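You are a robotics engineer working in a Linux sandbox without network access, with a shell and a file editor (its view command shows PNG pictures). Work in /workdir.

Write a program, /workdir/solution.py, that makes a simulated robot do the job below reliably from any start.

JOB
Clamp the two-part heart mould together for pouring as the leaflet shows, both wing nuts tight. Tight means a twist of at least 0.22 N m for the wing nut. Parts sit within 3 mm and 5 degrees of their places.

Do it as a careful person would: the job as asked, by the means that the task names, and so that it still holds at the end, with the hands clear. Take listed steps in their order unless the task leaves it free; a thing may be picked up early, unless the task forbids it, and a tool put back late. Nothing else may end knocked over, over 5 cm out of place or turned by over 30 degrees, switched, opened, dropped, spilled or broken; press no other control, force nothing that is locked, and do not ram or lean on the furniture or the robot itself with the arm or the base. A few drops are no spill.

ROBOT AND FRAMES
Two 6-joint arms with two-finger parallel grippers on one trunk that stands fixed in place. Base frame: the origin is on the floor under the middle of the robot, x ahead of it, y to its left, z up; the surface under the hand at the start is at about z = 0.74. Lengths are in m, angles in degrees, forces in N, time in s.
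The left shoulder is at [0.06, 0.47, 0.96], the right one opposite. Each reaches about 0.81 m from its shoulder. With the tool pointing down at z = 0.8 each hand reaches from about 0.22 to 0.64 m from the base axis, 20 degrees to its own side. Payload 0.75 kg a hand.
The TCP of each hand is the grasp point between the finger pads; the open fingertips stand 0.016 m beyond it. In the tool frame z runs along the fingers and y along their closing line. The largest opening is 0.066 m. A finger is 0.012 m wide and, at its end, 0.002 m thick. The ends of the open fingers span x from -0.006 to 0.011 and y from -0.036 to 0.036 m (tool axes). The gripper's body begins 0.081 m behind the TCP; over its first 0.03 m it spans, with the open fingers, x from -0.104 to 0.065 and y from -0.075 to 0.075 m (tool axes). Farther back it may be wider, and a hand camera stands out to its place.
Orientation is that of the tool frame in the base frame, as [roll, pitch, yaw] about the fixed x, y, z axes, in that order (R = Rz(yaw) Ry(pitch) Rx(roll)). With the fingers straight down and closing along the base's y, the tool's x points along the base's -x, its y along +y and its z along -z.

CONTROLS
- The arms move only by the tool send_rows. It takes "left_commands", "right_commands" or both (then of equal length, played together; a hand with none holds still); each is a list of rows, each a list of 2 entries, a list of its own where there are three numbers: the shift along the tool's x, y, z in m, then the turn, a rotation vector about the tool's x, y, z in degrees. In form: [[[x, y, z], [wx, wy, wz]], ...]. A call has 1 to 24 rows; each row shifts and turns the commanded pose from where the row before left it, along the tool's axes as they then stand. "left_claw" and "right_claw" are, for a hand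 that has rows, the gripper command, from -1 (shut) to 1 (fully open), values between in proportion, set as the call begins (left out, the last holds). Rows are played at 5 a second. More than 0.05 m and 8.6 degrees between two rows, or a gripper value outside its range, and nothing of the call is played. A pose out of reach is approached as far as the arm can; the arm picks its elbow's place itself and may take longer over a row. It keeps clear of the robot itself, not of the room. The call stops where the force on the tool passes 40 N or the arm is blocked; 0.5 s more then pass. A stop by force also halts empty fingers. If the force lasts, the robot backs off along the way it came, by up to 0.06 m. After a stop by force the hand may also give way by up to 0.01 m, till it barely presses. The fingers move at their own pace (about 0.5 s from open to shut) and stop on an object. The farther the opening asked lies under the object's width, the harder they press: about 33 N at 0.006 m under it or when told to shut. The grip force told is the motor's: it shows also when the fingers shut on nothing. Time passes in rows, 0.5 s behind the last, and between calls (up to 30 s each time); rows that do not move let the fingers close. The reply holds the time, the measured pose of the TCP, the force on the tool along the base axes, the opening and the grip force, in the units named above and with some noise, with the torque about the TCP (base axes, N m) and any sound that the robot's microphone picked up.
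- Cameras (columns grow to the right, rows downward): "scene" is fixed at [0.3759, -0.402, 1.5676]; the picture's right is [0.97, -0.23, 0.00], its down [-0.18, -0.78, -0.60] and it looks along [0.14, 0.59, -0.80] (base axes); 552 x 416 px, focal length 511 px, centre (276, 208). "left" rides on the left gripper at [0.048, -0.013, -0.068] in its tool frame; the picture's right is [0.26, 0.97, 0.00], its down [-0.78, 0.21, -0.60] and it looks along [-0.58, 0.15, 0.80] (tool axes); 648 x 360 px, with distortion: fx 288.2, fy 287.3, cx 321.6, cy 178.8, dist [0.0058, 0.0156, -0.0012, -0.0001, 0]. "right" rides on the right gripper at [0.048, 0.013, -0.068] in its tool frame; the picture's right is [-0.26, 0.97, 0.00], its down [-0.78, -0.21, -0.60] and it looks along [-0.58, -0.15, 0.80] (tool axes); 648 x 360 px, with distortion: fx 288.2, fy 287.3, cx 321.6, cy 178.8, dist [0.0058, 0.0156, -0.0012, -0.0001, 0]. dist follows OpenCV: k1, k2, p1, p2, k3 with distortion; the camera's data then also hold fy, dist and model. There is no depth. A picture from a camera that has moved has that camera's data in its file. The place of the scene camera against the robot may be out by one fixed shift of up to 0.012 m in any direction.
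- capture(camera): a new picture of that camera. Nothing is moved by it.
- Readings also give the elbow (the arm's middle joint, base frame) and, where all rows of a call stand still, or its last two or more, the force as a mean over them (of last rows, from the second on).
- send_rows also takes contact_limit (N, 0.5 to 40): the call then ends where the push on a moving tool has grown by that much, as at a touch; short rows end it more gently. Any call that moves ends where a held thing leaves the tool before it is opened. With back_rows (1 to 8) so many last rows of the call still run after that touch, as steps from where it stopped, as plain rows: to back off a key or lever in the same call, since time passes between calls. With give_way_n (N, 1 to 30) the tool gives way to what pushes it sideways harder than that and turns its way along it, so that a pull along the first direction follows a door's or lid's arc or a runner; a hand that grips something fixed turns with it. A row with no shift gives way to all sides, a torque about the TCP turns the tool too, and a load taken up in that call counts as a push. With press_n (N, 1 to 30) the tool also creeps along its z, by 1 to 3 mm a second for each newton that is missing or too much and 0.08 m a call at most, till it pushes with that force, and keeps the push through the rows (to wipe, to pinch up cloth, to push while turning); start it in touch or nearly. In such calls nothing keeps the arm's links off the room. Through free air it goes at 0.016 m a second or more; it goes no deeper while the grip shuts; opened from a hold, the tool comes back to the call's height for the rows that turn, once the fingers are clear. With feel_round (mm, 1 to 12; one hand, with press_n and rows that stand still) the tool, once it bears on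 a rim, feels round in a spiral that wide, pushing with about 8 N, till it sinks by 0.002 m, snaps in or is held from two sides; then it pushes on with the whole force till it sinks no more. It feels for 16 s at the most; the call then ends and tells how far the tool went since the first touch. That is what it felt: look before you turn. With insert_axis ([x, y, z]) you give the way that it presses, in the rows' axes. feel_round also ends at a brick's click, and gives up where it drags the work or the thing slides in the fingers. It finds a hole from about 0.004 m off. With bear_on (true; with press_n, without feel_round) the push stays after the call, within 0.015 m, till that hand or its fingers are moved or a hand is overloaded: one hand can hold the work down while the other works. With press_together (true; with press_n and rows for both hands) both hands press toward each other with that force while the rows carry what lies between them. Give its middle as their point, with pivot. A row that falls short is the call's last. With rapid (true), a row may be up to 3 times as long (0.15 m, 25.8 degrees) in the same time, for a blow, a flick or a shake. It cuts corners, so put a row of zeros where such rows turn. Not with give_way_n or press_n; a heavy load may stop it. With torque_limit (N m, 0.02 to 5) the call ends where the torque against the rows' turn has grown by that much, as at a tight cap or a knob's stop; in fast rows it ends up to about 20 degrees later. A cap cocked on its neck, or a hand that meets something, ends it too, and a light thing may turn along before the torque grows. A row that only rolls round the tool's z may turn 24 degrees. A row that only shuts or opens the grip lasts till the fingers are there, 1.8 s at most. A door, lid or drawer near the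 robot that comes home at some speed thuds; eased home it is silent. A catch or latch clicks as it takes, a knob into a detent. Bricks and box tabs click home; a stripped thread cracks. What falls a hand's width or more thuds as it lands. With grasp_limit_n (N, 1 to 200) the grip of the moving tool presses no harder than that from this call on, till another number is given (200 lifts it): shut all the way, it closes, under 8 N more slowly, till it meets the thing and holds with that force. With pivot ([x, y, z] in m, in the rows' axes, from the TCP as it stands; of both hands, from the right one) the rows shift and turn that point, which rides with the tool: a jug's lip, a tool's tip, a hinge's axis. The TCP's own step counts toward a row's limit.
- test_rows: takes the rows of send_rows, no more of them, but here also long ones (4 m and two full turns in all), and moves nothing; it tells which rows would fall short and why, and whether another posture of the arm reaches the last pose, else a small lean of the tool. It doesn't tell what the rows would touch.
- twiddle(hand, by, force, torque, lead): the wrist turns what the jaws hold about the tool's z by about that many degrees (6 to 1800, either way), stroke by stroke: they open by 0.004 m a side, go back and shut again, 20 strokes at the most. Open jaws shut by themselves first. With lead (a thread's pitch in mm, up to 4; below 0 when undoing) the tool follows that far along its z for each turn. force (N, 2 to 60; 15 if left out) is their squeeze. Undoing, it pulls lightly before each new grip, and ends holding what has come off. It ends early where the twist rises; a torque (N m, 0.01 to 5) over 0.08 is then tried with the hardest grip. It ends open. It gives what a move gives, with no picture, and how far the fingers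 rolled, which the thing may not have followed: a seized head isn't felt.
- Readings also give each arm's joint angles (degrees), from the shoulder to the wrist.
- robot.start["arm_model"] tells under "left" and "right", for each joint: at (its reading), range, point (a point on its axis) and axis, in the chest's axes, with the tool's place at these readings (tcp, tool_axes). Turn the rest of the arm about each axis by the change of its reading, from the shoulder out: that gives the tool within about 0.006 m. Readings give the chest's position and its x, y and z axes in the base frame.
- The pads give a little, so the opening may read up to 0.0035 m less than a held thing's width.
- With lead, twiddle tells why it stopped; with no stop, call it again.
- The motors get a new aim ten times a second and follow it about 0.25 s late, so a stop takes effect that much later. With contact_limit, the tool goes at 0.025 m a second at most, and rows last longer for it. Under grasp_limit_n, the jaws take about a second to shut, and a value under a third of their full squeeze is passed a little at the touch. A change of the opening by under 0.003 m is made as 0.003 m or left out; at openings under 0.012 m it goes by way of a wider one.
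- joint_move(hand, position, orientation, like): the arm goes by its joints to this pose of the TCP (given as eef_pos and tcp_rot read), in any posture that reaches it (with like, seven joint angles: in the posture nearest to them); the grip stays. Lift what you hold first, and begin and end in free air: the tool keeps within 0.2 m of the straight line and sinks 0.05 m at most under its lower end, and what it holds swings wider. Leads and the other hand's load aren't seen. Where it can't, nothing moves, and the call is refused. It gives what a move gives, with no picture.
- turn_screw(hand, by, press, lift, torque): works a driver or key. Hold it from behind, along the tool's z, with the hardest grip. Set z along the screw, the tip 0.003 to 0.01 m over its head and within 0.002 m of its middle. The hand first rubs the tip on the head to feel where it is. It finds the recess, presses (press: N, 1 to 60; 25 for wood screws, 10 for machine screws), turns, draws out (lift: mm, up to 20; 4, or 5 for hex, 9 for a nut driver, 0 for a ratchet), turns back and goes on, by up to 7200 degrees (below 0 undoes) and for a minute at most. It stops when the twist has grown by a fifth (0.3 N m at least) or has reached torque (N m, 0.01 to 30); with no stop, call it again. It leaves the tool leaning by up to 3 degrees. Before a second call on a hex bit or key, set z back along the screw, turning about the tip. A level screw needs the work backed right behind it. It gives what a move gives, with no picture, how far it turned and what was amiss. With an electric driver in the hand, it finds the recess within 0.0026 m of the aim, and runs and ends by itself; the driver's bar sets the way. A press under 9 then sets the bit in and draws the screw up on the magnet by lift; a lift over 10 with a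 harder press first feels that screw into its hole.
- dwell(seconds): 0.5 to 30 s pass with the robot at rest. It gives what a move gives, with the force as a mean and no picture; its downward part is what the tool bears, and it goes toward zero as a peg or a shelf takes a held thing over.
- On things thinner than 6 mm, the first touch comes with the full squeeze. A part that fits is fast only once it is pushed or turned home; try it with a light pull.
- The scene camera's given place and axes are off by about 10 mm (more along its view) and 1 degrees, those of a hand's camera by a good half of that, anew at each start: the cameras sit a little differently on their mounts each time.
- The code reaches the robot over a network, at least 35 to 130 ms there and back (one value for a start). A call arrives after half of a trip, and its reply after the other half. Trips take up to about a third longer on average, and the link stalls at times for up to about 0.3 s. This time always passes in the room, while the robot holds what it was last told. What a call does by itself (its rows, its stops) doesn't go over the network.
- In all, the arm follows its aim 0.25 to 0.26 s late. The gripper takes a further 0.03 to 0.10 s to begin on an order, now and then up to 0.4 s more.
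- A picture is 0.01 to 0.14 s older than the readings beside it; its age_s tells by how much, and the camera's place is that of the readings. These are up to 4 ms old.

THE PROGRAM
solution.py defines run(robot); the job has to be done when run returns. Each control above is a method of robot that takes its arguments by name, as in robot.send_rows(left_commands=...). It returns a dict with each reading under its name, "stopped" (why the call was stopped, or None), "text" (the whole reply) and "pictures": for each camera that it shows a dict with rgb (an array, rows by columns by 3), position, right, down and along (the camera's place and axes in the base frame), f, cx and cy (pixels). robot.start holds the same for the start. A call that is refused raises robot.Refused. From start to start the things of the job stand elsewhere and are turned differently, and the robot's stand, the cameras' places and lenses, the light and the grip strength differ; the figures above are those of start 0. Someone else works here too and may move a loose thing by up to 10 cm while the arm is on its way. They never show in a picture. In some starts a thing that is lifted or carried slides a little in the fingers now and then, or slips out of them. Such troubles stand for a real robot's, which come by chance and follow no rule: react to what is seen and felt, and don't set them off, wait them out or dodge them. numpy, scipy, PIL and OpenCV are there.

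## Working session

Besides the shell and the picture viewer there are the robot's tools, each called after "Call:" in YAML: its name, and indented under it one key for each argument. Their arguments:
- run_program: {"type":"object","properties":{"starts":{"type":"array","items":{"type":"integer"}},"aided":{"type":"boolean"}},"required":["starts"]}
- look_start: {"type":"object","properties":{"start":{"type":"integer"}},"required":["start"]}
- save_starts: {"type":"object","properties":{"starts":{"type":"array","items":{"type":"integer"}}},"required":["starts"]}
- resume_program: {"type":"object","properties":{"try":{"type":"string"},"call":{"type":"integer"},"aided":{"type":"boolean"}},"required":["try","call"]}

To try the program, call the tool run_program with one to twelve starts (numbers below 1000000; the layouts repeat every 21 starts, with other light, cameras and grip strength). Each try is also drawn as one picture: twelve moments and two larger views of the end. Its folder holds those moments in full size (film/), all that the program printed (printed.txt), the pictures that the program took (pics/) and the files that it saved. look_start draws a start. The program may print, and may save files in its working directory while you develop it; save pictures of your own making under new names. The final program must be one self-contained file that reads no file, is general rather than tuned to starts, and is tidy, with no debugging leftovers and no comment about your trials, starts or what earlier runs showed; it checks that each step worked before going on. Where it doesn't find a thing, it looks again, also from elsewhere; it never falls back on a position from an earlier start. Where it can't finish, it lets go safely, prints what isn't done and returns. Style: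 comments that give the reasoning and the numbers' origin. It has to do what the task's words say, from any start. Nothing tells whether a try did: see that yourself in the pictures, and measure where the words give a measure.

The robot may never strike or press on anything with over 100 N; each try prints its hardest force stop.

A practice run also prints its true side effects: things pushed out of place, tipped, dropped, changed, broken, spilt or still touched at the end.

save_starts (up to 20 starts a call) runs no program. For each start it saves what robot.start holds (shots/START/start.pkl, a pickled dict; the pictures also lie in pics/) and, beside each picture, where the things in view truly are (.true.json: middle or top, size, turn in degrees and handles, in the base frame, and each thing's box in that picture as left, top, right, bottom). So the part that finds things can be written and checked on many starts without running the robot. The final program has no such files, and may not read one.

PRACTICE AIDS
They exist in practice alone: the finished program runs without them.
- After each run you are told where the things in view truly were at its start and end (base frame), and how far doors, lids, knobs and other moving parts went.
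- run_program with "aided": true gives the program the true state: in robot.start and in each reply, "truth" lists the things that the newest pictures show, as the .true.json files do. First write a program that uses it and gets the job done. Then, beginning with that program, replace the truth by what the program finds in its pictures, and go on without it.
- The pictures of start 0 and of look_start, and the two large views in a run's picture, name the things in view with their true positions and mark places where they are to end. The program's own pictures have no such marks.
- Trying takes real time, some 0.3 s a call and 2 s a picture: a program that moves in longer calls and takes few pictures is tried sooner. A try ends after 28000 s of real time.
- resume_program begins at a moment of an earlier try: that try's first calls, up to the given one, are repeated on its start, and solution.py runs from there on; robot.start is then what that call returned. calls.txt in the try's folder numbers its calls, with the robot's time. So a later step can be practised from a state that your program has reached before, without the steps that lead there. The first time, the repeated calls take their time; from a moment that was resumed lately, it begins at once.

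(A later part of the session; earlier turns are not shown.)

View /workdir/view/a.png

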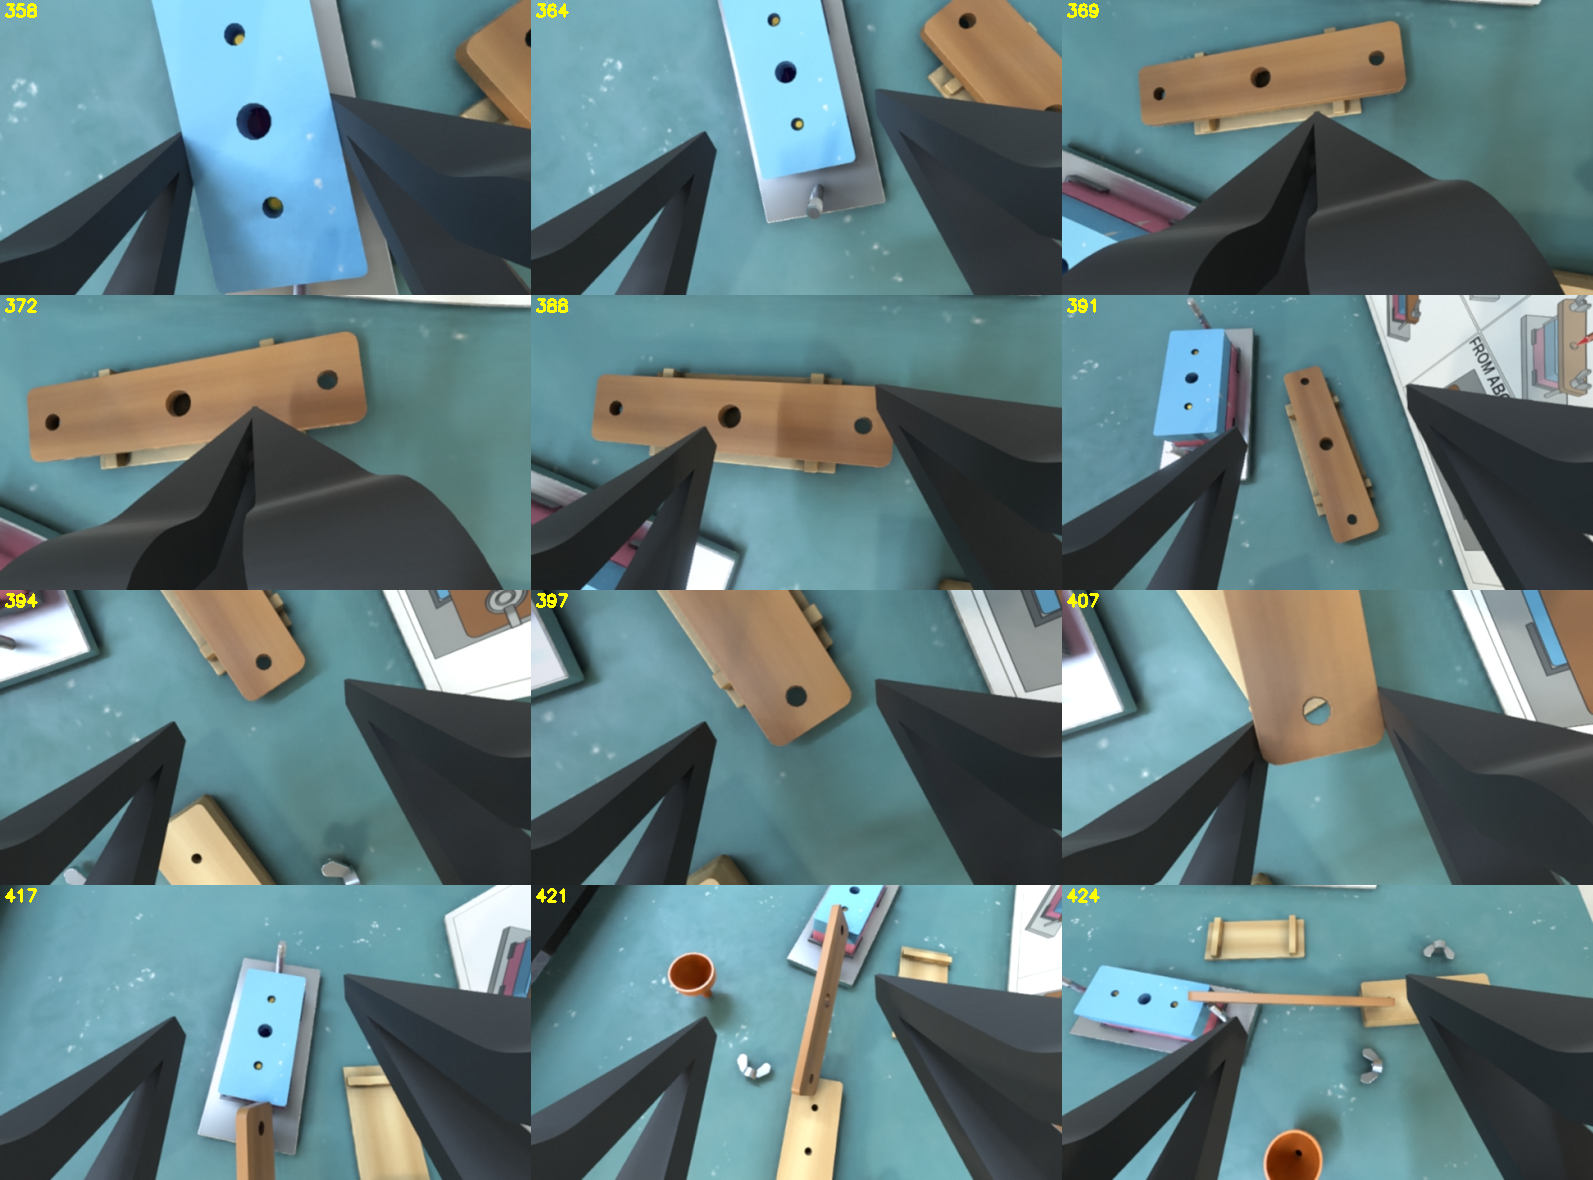

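View /workdir/view/b.png

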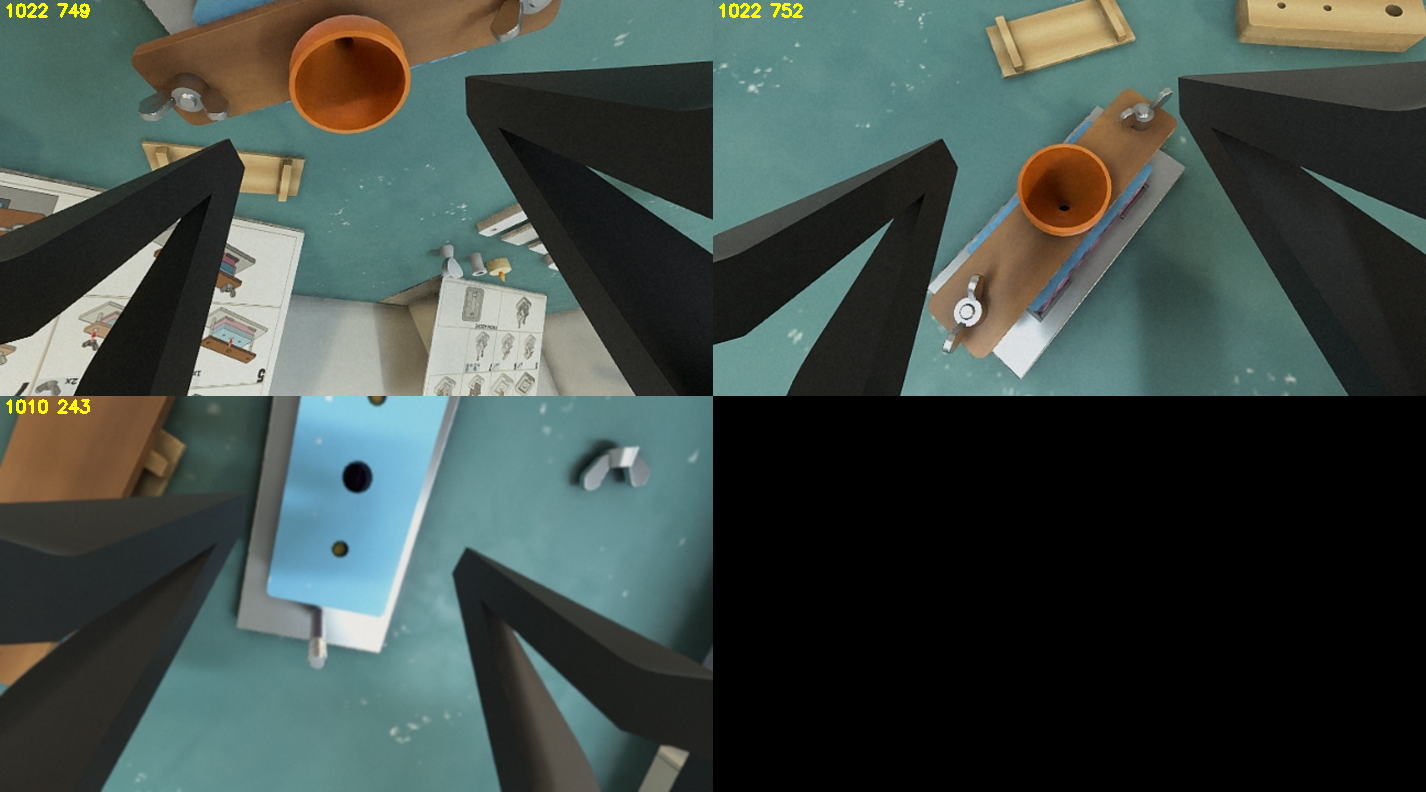

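```bash
cd /workdir; sed -n 355,380p runs/054_start1021/calls.txt >/dev/null; grep -n "^def \|^class \|    def " solution.py | sed -n 1,200p; wc -l dev/src/*
```

```text
27:def grid(*axes):
34:def turn(axis, angle):
44:def shift(x=0.0, y=0.0, z=0.0):
50:def frame(position, R):
56:def inv(T):
64:def apply(T, points):
68:def twist(v):
73:def untwist(T):
77:def raised(T, dz):
81:def on_table(x, y, yaw):
85:def pointing_down(x, y, z, yaw, pitch=0):
99:def forward(q):
106:def inverse(T):
120:def friction_band(q, payload):
152:def ring(r, z, x=0.0):
158:def lathe(profile, x=0.0):
162:def rounded(length, width, r, z):
169:def slab(length, width, r, bottom, top):
173:def creases(V):
184:class Shape:
187:    def __init__(self, colour, pieces, lines=(), middle=0.0):
197:    def squeezed(self, width):
204:def loop(points):
208:def hole(r, z, x=0.0, within=75):
213:def wing(side):
241:def finger(points, side, opening):
252:def finger_edges(opening):
262:def soft(x, width):
267:def washed_out(colour, clipped):
274:class Picture:
277:    def __init__(self, data, table_colour):
316:    def project(self, points):
319:    def sample(self, image, pixels):
326:    def paint(self, image, points, value):
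331:    def hide_fingers(self, tool, opening):
337:    def keep_only(self, colour):
340:    def blurred(self, colour, blur):
347:def crossed(faces, points, eye, beyond=False):
357:def bright_edges(a, b, left, right, eye, up):
368:def contour(shape, pose, picture, others=(), count=220):
407:def find_edges(picture, colour, pixels, normals, kinds, reach):
432:def nudged(pose, v):
440:def difference(pose, start):
444:class Sighting:
447:    def __init__(self, picture, shape, expected, spread, others=(), start=None, reaches=(3, 2)):
482:    def trusted(self):
485:    def score(self):
489:def outline_scores(picture, shape, poses, blur, others=(), against=None):
505:class Seat:
508:    def __init__(self, layer, host, x, z, entry, play, length=0):
524:def spread(mm, degrees):
529:def kind_of(name):
533:def shape_of(name):
537:def resting(kind, tilt, height=0.0):
569:class World:
576:    def __init__(self, shoulders, mounts):
597:    def put(self, name, parent, pose, variances):
602:    def disturbance(self, name, variances):
614:    def loosen(self, name, variances):
617:    def forget(self, name):
622:    def doubt(self, name):
629:    def knows(self, name):
632:    def things(self):
635:    def held(self, hand):
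638:    def stack(self):
642:    def state(self):
645:    def restore(self, state):
648:    def on_stud(self, name):
651:    def shape(self, name):
655:    def locate(self, name):
673:    def where(self, name):
676:    def relative(self, viewer, name):
682:    def attach(self, name, parent):
689:    def clamp(self, name, hand):
701:    def moved(self, hand, q):
708:    def joints_for(self, hand, tool):
713:    def tool_at(self, hand, q):
716:    def fuse(self, camera, name, sighting, floor):
732:    def see(self, hand, data, survey=False):
750:    def chart(self):
772:    def sight(self, picture, camera, name, shape, upset=None):
794:    def neighbours(self, camera, name):
808:    def calibrate(self, picture, hand):
818:    def framed(self, picture, camera, name):
823:    def follow_mould(self, picture, camera):
827:        def agreement():
845:    def mistakable(self, camera, name):
854:    def follow(self, picture, camera, name):
884:    def tumbled(self, picture, camera, name, sighting):
894:    def perches(self, name):
910:    def patches(self, picture, camera, name):
923:    def floors(self, name, eye, ray):
938:    def ruled_out(self, name, place):
949:    def lying(self, picture, camera, name):
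970:    def discover(self, picture, camera, name):
1002:def finger_points(opening):
1019:class Relief:
1022:    def __init__(self, world, without=None):
1035:    def above(heights, poses, points):
1041:    def gap(self, tools, opening):
1045:    def gap_in_passing(self, tools, opening, load):
1049:def bulk(kind):
1055:def strain(world, hand, tools):
1070:def lean(tools):
1074:def batches(items, size):
1079:def effort(world, relief, hand, tools, opening):
1093:def grasp(point, angle, depth, flip):
1101:def flat_grasps(lowest, offsets=(0,)):
1107:def askew(point, swivel, cant, angle):
1116:def rough_flat_grasps(offsets, heights, swivels):
1124:class Grip:
1130:    def __init__(self, opening, width, symmetries, grasps, rough=()):
1173:def dragged(pose, lever, pull, gyration):
1183:class Route:
1186:    def __init__(self, world, name, goal):
1200:    def plan_rough(self):
1211:    def pulls(self, hand):
1224:    def plan_drag(self):
1251:    def pose(self):
1258:    def lead_to(self, goal):
1262:    def at_goal(self):
1265:    def awkward(self, grasps):
1269:    def costs(self, pose, spots=np.eye(4)[None], grasps=None, hands=HANDS, opening=None):
1285:    def with_detours(self):
1309:    def best_turn(self, poses, grasp):
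1315:    def set_downs(self, hand, held, opening):
1324:    def destination(self, aside):
1345:class Trouble(Exception):
1349:class Refusal(Trouble):
1356:def tool_reading(reply, hand):
1360:def shoulder_of(start, hand):
1364:def mount_of(start, hand):
1370:def across(way, length):
1377:class Arm:
1380:    def __init__(self, robot, world, hand):
1388:    def q(self):
1392:    def tool(self):
1396:    def width(self):
1399:    def band(self, q):
1402:    def read(self, reply):
1410:    def call(self, control, **arguments):
1426:    def aim(self, command, halvings=3):
1441:    def roll(self, angle, opening, pace=23, **limits):
1449:    def grip(self, opening):
1453:    def look(self, survey=False):
1458:    def goto(self, q):
1464:    def joints(self, tool):
1471:    def travel(self, goal):
1490:    def withdraw(self, way, distances):
1496:    def miss(self, goal, point, q=None):
1500:    def solve(self, goal, point, joints, weights):
1509:    def steer(self, goal, point):
1516:    def align(self, goal, point, way, tolerance, length=0.0):
1529:    def advance(self, goal, point, way, step, within=0.001, nudges=1):
1545:    def settle(self, goal, point, length, within, least, most):
1547:        def sink(aside):
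1597:class Unfinished(Exception):
1605:class Job:
1606:    def __init__(self, robot):
1613:    def park(self, hand):
1618:    def use(self, hand):
1624:    def viewpoint(self, place, distance, hands=HANDS, turned=0):
1638:    def look_from(self, hand, tool, survey=False):
1645:    def survey(self, needed):
1652:        def missing():
1679:    def confirm(self, name):
1693:    def place_of(self, name):
1699:    def placed(self, name):
1713:    def approach(self, arm, route):
1728:    def drag(self, arm, route):
1743:    def take(self, arm, route):
1775:    def let_go(self, arm, opening):
1779:    def inspect(self, arm, route):
1789:    def set_down(self, arm, route, pose, rest):
1802:    def target(self, name, turned, aside=(0, 0)):
1807:    def lower(self, arm, route, turned, aside):
1826:    def centre(self, arm, route, turned):
1842:    def insert(self, arm, route, pose):
1874:    def plan(self, name):
1890:    def pick(self, name):
1907:    def carrying(self):
1910:    def put(self, aside=False):
1925:    def station(self, name):
1943:    def screw(self, name, gap=-np.inf, lag=SNUG):
1952:        def astride(least=-165):
1958:        def look():
2008:    def stroke(self, arm, command, touch, end, lag, slowly):
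2032:    def due(self, name):
2037:    def recover(self, name):
2051:    def step(self, name, **turning):
2075:    def assemble(self):
2082:    def leave(self):
2101:def run(robot):
   129 dev/src/a_geom.py
   117 dev/src/b_models.py
   244 dev/src/c_vision.py
   500 dev/src/d_world.py
   346 dev/src/e_plan.py
   239 dev/src/f_arm.py
   554 dev/src/g_job.py
  2129 total
```

```bash
cd /workdir; for f in runs/0[345]*_start*/printed.txt; do if grep -q "slipped out" $f; then echo "$f: $(grep -o '[a-z0-9 ]* slipped out' $f | sort | uniq -c | tr '\n' ';')"; fi; done | tail -70
```

```text
runs/053_start1006/printed.txt:       2  bar slipped out;
runs/054_start1012/printed.txt:       1  bar slipped out;
runs/054_start1015/printed.txt:       1  blue slipped out;
runs/054_start1021/printed.txt:       1  bar slipped out;
```

```bash
cd /workdir; sed -n 1090,1345p solution.py
```

```text
# ---------------------------------------------------------------- grasps

def grasp(point, angle, depth, flip):
    """Tool pose in a part's frame, closing along its y, with `point` `depth` mm behind the fingertips.

    The tool leans `angle` degrees from the part's z, and `flip` chooses the camera's side.
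    """
    return shift(*np.array(point) * MM) @ turn(1, np.pi + rad(angle)) @ turn(2, np.pi * flip) @ shift(-PADS[0], 0, (depth - 16.5) * MM)


def flat_grasps(lowest, offsets=(0,)):
    """Across a slab's width, the lower corner of the fingertips `lowest` mm over its underside."""
    return [(grasp((x, 0, lowest + 5 * abs(np.sin(rad(a)))), a, 0, 0), abs(x) / 25)
            for x in offsets for a in range(-50, 51, 5)]


def askew(point, swivel, cant, angle):
    """A grasp that is turned by `swivel` about the vertical and tipped by `cant` toward one finger.

    The lower corner of the higher fingertip is level with `point`.
    """
    drop = 5 * abs(np.sin(rad(angle))) - 30 * abs(np.sin(rad(cant)))
    return shift(*np.array(point) * MM) @ shift(z=drop * MM) @ turn(2, rad(swivel)) @ turn(0, rad(cant)) @ grasp((0, 0, 0), angle, 0, 0)


def rough_flat_grasps(offsets, heights, swivels):
    """A slab turns flush with the pads about the finger that is nearer its end, so a swivel moves the hold outward."""
    return [(askew((x * (1 - abs(swivel) / 280), 0, z), swivel, cant, angle),
             (swivel / 14) ** 2 + (cant / 8) ** 2 + (x / offsets[-1]) ** 2 + (z - heights[0]) / 8)
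            for x, z, swivel, cant, angle in grid(np.r_[offsets, -np.array(offsets[1:])], heights, np.r_[swivels, -np.array(swivels[1:])],
                                                  [0, -6, 6, -12, 12], [0, -15, 15, -30, 30, -36, 36, -40, 40, -44, 44, -48, 48])]


class Grip:
    """How a kind of part is taken: the opening before, the width read when it is held, and the grasps with their costs.

    Rough grasps are off centre or askew. They reach farther, but only serve to fetch a part nearer.
    """

    def __init__(self, opening, width, symmetries, grasps, rough=()):
        self.opening, self.width, self.symmetries = opening, width, np.array(symmetries)
        self.grasps, self.costs = (np.array(column) for column in zip(*grasps))
        self.rough, self.rough_costs = (np.array(column) for column in zip(*(rough or grasps)))


EITHER_WAY, SPINS = [np.eye(4), HALF_TURN], turn(2, rad(np.arange(0, 360, 10)))
GRIPS = {
    # The fingertips stay over the fence, over the pink half and over the blue half, which is wider than the bar.
    "pink": Grip(WIDEST, (0.051, 0.057), EITHER_WAY, flat_grasps(7), rough_flat_grasps([0, 15, 30], [4, 9, 14], [0, 7, 14, 20])),
    "blue": Grip(WIDEST, (0.051, 0.057), EITHER_WAY, flat_grasps(6), rough_flat_grasps([0, 15, 30], [4, 8.5, 13], [0, 7, 14, 20])),
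    "bar": Grip(0.058, (0.040, 0.045), EITHER_WAY, flat_grasps(1.8, (0, -20, 20, -40, 40)),
                rough_flat_grasps([0, 30, 55, 76], [-1, 1.8, 3.5], [0, 10, 20, 28])),
    # A standing pin is taken near its top. A lying one leaves room only for the very tips.
    "pin": Grip(0.024, (0.003, 0.0065), [*SPINS, *(SPINS @ shift(z=34 * MM) @ turn(0, np.pi))],
                [(grasp((0, 0, 28.5), a, 5.5, f), 0) for a in range(0, 56, 5) for f in (0, 1)]
                + [(grasp((-2.4, 0, 25), a, -5 * np.cos(rad(a)) / np.sin(rad(a)), f), 2) for a in (50, 55, 60, 90) for f in (0, 1)]),
    # A nut is taken by its wing tips, from any side: that lets it be stood up. Rough grasps of a lying
    # nut may span from one tip to the hub's foot. End on is the last resort, as a finger can wedge between the wings.
    # Where there is no room at the wing tips of a standing nut, it is fetched by its hub.
    "nut": Grip(0.054, (0.0345, 0.040), EITHER_WAY,
                [(turn(2, np.pi / 2) @ grasp((0, 0, 15), a, d, f), c)
                 for a in range(0, 181, 5) for f in (0, 1) for d, c in [(5.5, 0), (4, 1)]],
                [(turn(0, -np.pi / 2) @ askew((-side * x, -z, -6.9), 90 + side * swivel, 0, angle), cost)
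                 for side in (-1, 1) for angle in range(-45, 46, 5)
                 for swivel, x, z, cost in [(12, 0, 14, 0.5), (24, 0, 13, 2), (43, 4.3, 10.3, 1), (78, 0, 8, 12), (90, 0, 8, 12)]]
                + [(turn(2, np.pi / 2) @ grasp((0, 0, 13), a, 2.5, f), 1) for a in range(65, 171, 5) for f in (0, 1)]
                + [(askew((0, 0, 1.5), 0, 0, a), 6) for a in range(-40, 41, 5)]),
    # The funnel is taken across its rim. The very edge gives more reach, and a lying funnel can be taken from the spout's side.
    "funnel": Grip(WIDEST, (0.044, 0.050), SPINS,
                   [(grasp((0, 0, z), a, d, f), c) for a in range(0, 66, 5) for f in (0, 1) for z, d, c in [(45, 8, 0), (47, 4, 5)]],
                   [(grasp((0, 0, z), a, 1, f), 0) for a in range(0, 126, 5) for f in (0, 1) for z in (42, 47)])}

# How a part may be set down on the way: (tilt when let go, tilt it comes to rest in, cost of the detour).
# A nut let go up to some 45 degrees off upright falls onto its foot, which spares the hand that much lean.
DETOURS = dict(pink=[(0, 0, 3)], blue=[(0, 0, 3)], bar=[(0, 0, 4)], pin=[(0, 0, 7), (90, 90, 6)],
               nut=[(0, 0, 3), (18, 0, 3.3), (33, 0, 4.5), (90, 90, 4), (117, 117, 6)], funnel=[(0, 0, 6), (65, 65, 8)])


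# Where fingertips can drag a slab (mm from its middle): in a heart, in a hole, or on the bar where its rest bears it.
HOOKS = dict(pink=[-PIN_HOLE, PIN_HOLE], blue=[-PIN_HOLE, 0, PIN_HOLE], bar=[-45, 45, -STUD, STUD])


def dragged(pose, lever, pull, gyration):
    """Where a sliding slab ends up when a point at `lever` from its middle is pulled along."""
    for _ in range(8):
        aside = np.array([-lever[1], lever[0]])
        step = np.linalg.solve(np.eye(2) + np.outer(aside, aside) / gyration**2, pull / 8)
        spin = aside @ step / gyration**2
        pose, lever = nudged(pose, np.r_[step, 0, 0, 0, spin]), turn(2, spin)[:2, :2] @ lever
    return pose


class Route:
    """The cheapest way to get a thing to a goal pose, with either hand and as many new grips as it takes."""

    def __init__(self, world, name, goal):
        self.world, self.name, self.kind, self.grip = world, name, kind_of(name), GRIPS[kind_of(name)]
        self.lead_to(goal)
        self.tries, self.width, self.taken = 0, None, None  # the last two: opening, and (tool, part) as the fingers shut
        self.rough, self.opening, self.pull, grasps = False, self.grip.opening, None, self.grip.grasps
        taking = self.costs(self.pose())[0] + np.tile(self.grip.costs, 2)
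        total = direct = taking + self.at_goal()
        if total.min() > 4.5:  # below that no detour can be cheaper
            total = taking + self.with_detours()
        self.cost, self.hand, self.grasp = total.min(), HANDS[total.argmin() // len(grasps)], grasps[total.argmin() % len(grasps)]
        if self.cost > 14:
            self.plan_rough()
        self.direct = self.cost >= direct.min()

    def plan_rough(self):
        """Fetch the thing by a rough grasp, if that is cheaper and lets it be set down somewhere better."""
        grasps, least = self.grip.rough, 5 + min([onward.min() for *_, onward in self.stops], default=np.inf)
        fetching = self.costs(self.pose(), grasps=grasps, opening=WIDEST)[0] + np.tile(self.grip.rough_costs, 2)
        for k in np.argsort(fetching)[:8]:
            hand, held = HANDS[k // len(grasps)], grasps[k % len(grasps)]
            if fetching[k] + least < self.cost:
                cost = fetching[k] + max(least, min([costs.min() for costs, *_ in self.set_downs(hand, held, WIDEST)], default=np.inf))
                if cost < self.cost:
                    self.cost, self.hand, self.grasp, self.rough, self.opening = cost, hand, held, True, WIDEST

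    def pulls(self, hand):
        """Points to set shut fingertips on, each with the moves from there: (pull, where that leaves the thing)."""
        T, shape = self.pose(), shape_of(self.name)
        homeward = 0 if T[0, 3] < PLATFORM + 0.1 else np.arctan2(*(self.world.pose[hand + " shoulder"] - T)[1::-1, 3])
        for x in HOOKS.get(self.kind, ()):  # a slab is pressed on, and drawn toward the shoulder or away from the platform
            pulls = [length * turn(2, angle)[:3, 0] for angle, length in grid(homeward + rad([0, -30, 30]), [0.028, 0.04])]
            yield (T @ [x * MM, 0, shape.corners[:, 2].max(), 1])[:3], [
                (pull, dragged(T, T[:2, 0] * x * MM, pull[:2], 0.55 * shape.radius)) for pull in pulls]
        corners, middle = apply(T, shape.corners), apply(T, shape.middle[None])[0]
        for way in turn(2, rad(np.arange(0, 360, 30)))[:, :3, 0] if self.kind not in HOOKS else ():  # a small part is pushed along
            point = middle + way * (((corners - middle) @ way).min() - 0.011)
            yield np.r_[point[:2], corners[:, 2].min()], [((length + 0.018) * way, shift(*length * way) @ T) for length in (0.025, 0.04)]

    def plan_drag(self):
        """Shut fingertips reach farther than a grasp, and into narrower places. They move a thing to where it can be taken."""
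        world, T, box, drags = self.world, self.pose(), bulk(self.kind), []
        around, heights = (self.relief, self.relief.wide) if self.kind in HOOKS else (Relief(world), self.relief.near)
        dip = apply(T, box)[:, 2].min() - apply(T, shape_of(self.name).corners)[:, 2].min()  # of a tilted part's box, under the part
        dip -= 0.03 * np.linalg.norm(T[:2, 2]) * (self.kind in HOOKS)  # a slab that leans on something slides over it
        box = box[apply(T, box)[:, 0] > PLATFORM + 0.02]  # the rest may slide along under the platform
        tips = np.array([turn(2, rad(yaw)) @ grasp((0, 0, 5 * np.sin(rad(a))), a, 0, flip)
                         for yaw, a, flip in grid(np.arange(0, 360, 10), np.arange(0, 51, 5), [0, 1])])
        for hand in HANDS:
            for point, moves in self.pulls(hand):
                tools = shift(*point) @ tips
                seesaws = np.linalg.norm(point[:2] - T[:2, 3]) > 0.06  # the bar's ends overhang its rest
                pressing = effort(world, around, hand, raised(tools, MM), 0) + 15 * seesaws
                for pull, end in moves if np.isfinite(pressing.min()) else ():
                    costs = pressing + sum(0.15 * effort(world, self.relief, hand, raised(shift(*pull / k) @ tools, MM), 0) for k in (1, 2))
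                    if np.isfinite(costs.min()) and len(box) and self.relief.above(heights, end, box) > dip - 1.5 * MM:
                        taking = self.costs(end, grasps=self.grip.rough, opening=WIDEST)[0] + np.tile(self.grip.rough_costs, 2)
                        # Where one pull doesn't bring it within reach, another will follow.
                        far, close = np.linalg.norm((end - world.pose[hand + " shoulder"])[:2, 3]), max(PLATFORM + 0.1 - end[0, 3], 0)
                        further = 25 + 50 * far + 300 * close
                        drags.append((costs.min() + min(taking.min(), further) + 40 * np.linalg.norm(pull),
                                      hand, inv(T) @ tools[costs.argmin()], pull, end))
        if drags:
            self.cost, self.hand, self.grasp, self.pull, self.end = min(drags, key=lambda drag: drag[0])
            self.direct, self.opening = False, 0

    def pose(self):
        """The pose that grasps refer to. A lying nut that has rolled onto one wing is taken as if it lay level."""
        T = self.world.where(self.name)
        if self.kind == "nut" and abs(T[2, 2]) < 0.8:
            return T @ turn(2, -np.arctan(T[2, 0] / T[2, 1]))
        return T

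    def lead_to(self, goal):
        self.goals = goal @ (SPINS[:18] if self.kind == "nut" else np.eye(4)[None])  # a nut fits at any turn
        self.relief, self.stops = Relief(self.world, self.name), []

    def at_goal(self):
        return self.costs(np.eye(4), self.goals).min(0) + np.tile(self.awkward(self.grip.grasps), 2)

    def awkward(self, grasps):
        """Lean counts twice where the part has to fit. And a pin that leans toward the camera hides its own tip."""
        return (lean(grasps) / 25) ** 2 + 14 * (self.kind == "pin") * (grasps[..., 2, 0] > 0.16)

    def costs(self, pose, spots=np.eye(4)[None], grasps=None, hands=HANDS, opening=None):
        """Cost of each hand and grasp (columns) at the thing in a pose, carried over to each spot (rows)."""
        grasps, opening = self.grip.grasps if grasps is None else grasps, opening or self.grip.opening
        tools = pose @ self.grip.symmetries[:, None] @ grasps
        turns, which = np.nonzero(lean(tools) < 58)
        lowest = (spots[0] @ tools[turns, which])[:, 2] @ np.insert(np.vstack([finger_points(opening), BODY]), 3, 1, axis=1).T
        lowest = lowest.min(-1)
        turns, which = turns[lowest > TABLE - 0.2 * MM], which[lowest > TABLE - 0.2 * MM]
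        out = np.full((len(spots), len(hands), len(grasps)), np.inf)
        for some in batches(np.arange(len(spots)), 20000 // len(which) + 1) if len(which) else ():
            carried = (spots[some, None] @ tools[turns, which]).reshape(-1, 4, 4)
            for h, hand in enumerate(hands):
                costs = effort(self.world, self.relief, hand, carried, opening).reshape(len(some), -1)
                np.minimum.at(out[:, h], (some[:, None], which), costs)
        return out.reshape(len(spots), -1)

    def with_detours(self):
        """Cost to the goal from each hand and grasp, by value iteration over the free spots of the table."""
        tables = []
        for dropped, rested, cost in DETOURS[self.kind]:
            yaws = [0] if rested == 0 and self.kind in ROUND else np.arange(0, 360 if dropped else 180, 20)
            step = 0.03 if self.kind == "bar" else 0.045  # there are few places for the long bar
            x, y, yaw = grid(np.arange(0.24, 0.58, step), np.arange(-0.405, 0.41, step), rad(yaws)).T
            spots, put, get = on_table(x, y, yaw), resting(self.kind, dropped), resting(self.kind, rested)
            points = apply(get, bulk(self.kind))
            spots = spots[self.relief.above(self.relief.wide, spots, points * [1.05, 1.15, 0]) > -MM]
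            if len(spots):
                taking = self.costs(get, spots)
                # A small part may tumble as it is let go, so it gets more room where there is some.
                around = np.vstack([ring(r, 0) for r in (45, 60, 75)]) * MM
                cost += 1.2 * (self.kind not in HOOKS) * (self.relief.above(self.relief.wide, spots, around) < -MM)
                cost += (np.maximum(PLATFORM + 0.17 - spots[:, 0, 3], 0) / 0.05) ** 2  # a part is hard to get back from under it
                tables.append((spots, put, get, taking if dropped == rested else self.costs(put, spots), taking, cost))
        ahead = direct = self.at_goal()
        for _ in range(4):
            self.stops = [(spots, put, get, cost + (taking + np.tile(self.grip.costs, 2) + ahead).min(1))
                          for spots, put, get, _, taking, cost in tables]
            ahead = np.min([direct] + [(table[3] + stop[3][:, None]).min(0) for table, stop in zip(tables, self.stops)], 0)
        return ahead

    def best_turn(self, poses, grasp):
        """Of all poses that look like these, the one that suits the hand best with this grasp, and its cost."""
        poses = (poses[..., None, :, :] @ self.grip.symmetries).reshape(-1, 4, 4)
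        costs = effort(self.world, self.relief, self.hand, poses @ grasp, self.opening)
        return poses[costs.argmin()], costs.min()

    def set_downs(self, hand, held, opening):
        """Each way to set the thing down from a grasp. For all spots: the cost, its pose when let go, and its pose at rest."""
        for spots, put, get, onward in self.stops:
            # Where the fingertips stand out under the part, it is let go that much over the table.
            over = MM - min(0, apply(put @ self.grip.symmetries @ held, finger_points(opening))[..., 2].min(1).max())
            if over < 0.014:
                costs = self.costs(raised(put, over), spots, held[None], [hand], opening)[:, 0] + onward + (over / 0.004) ** 2
                yield costs, spots @ raised(put, over), spots @ get

    def destination(self, aside):
        """Where to take the thing as it now sits in the hand: (pose, pose it will come to rest in, or None at the goal)."""
        held, here = inv(self.world.pose[self.name]), self.world.where(self.name)[:2, 3]
        pose, cost = self.best_turn(raised(self.goals, 0.002), held)  # a grip that is this much too deep does no harm
        cost += np.inf if self.rough or aside else self.awkward(held)
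        if not self.stops and cost > 12:
            self.with_detours()
        options = [(cost, raised(pose, -0.002), None)]
        for sag in (0, -8, 8, -16, 16) if self.kind in HOOKS else (0,):  # a slab that sags swings back in the fingers as it lands
            swung = held @ shift(*PADS) @ turn(1, rad(sag)) @ shift(*-PADS)
            for costs, puts, rests in self.set_downs(self.hand, swung, self.opening):
                k = (costs + np.linalg.norm(puts[:, :2, 3] - here, axis=1)).argmin()
                pose = self.best_turn(puts[k], swung)[0]
                options.append((costs[k] + abs(sag), raised(pose, -MM) @ swung @ inv(held), rests[k] @ inv(puts[k]) @ pose))
        cost, pose, rest = min(options, key=lambda option: option[0])
        # With no free spot in reach, the hand goes back to where it took the thing.
        return (pose, rest) if np.isfinite(cost) else (self.taken[0] @ inv(held), self.taken[1])


# ---------------------------------------------------------------- moving an arm

class Trouble(Exception):
```

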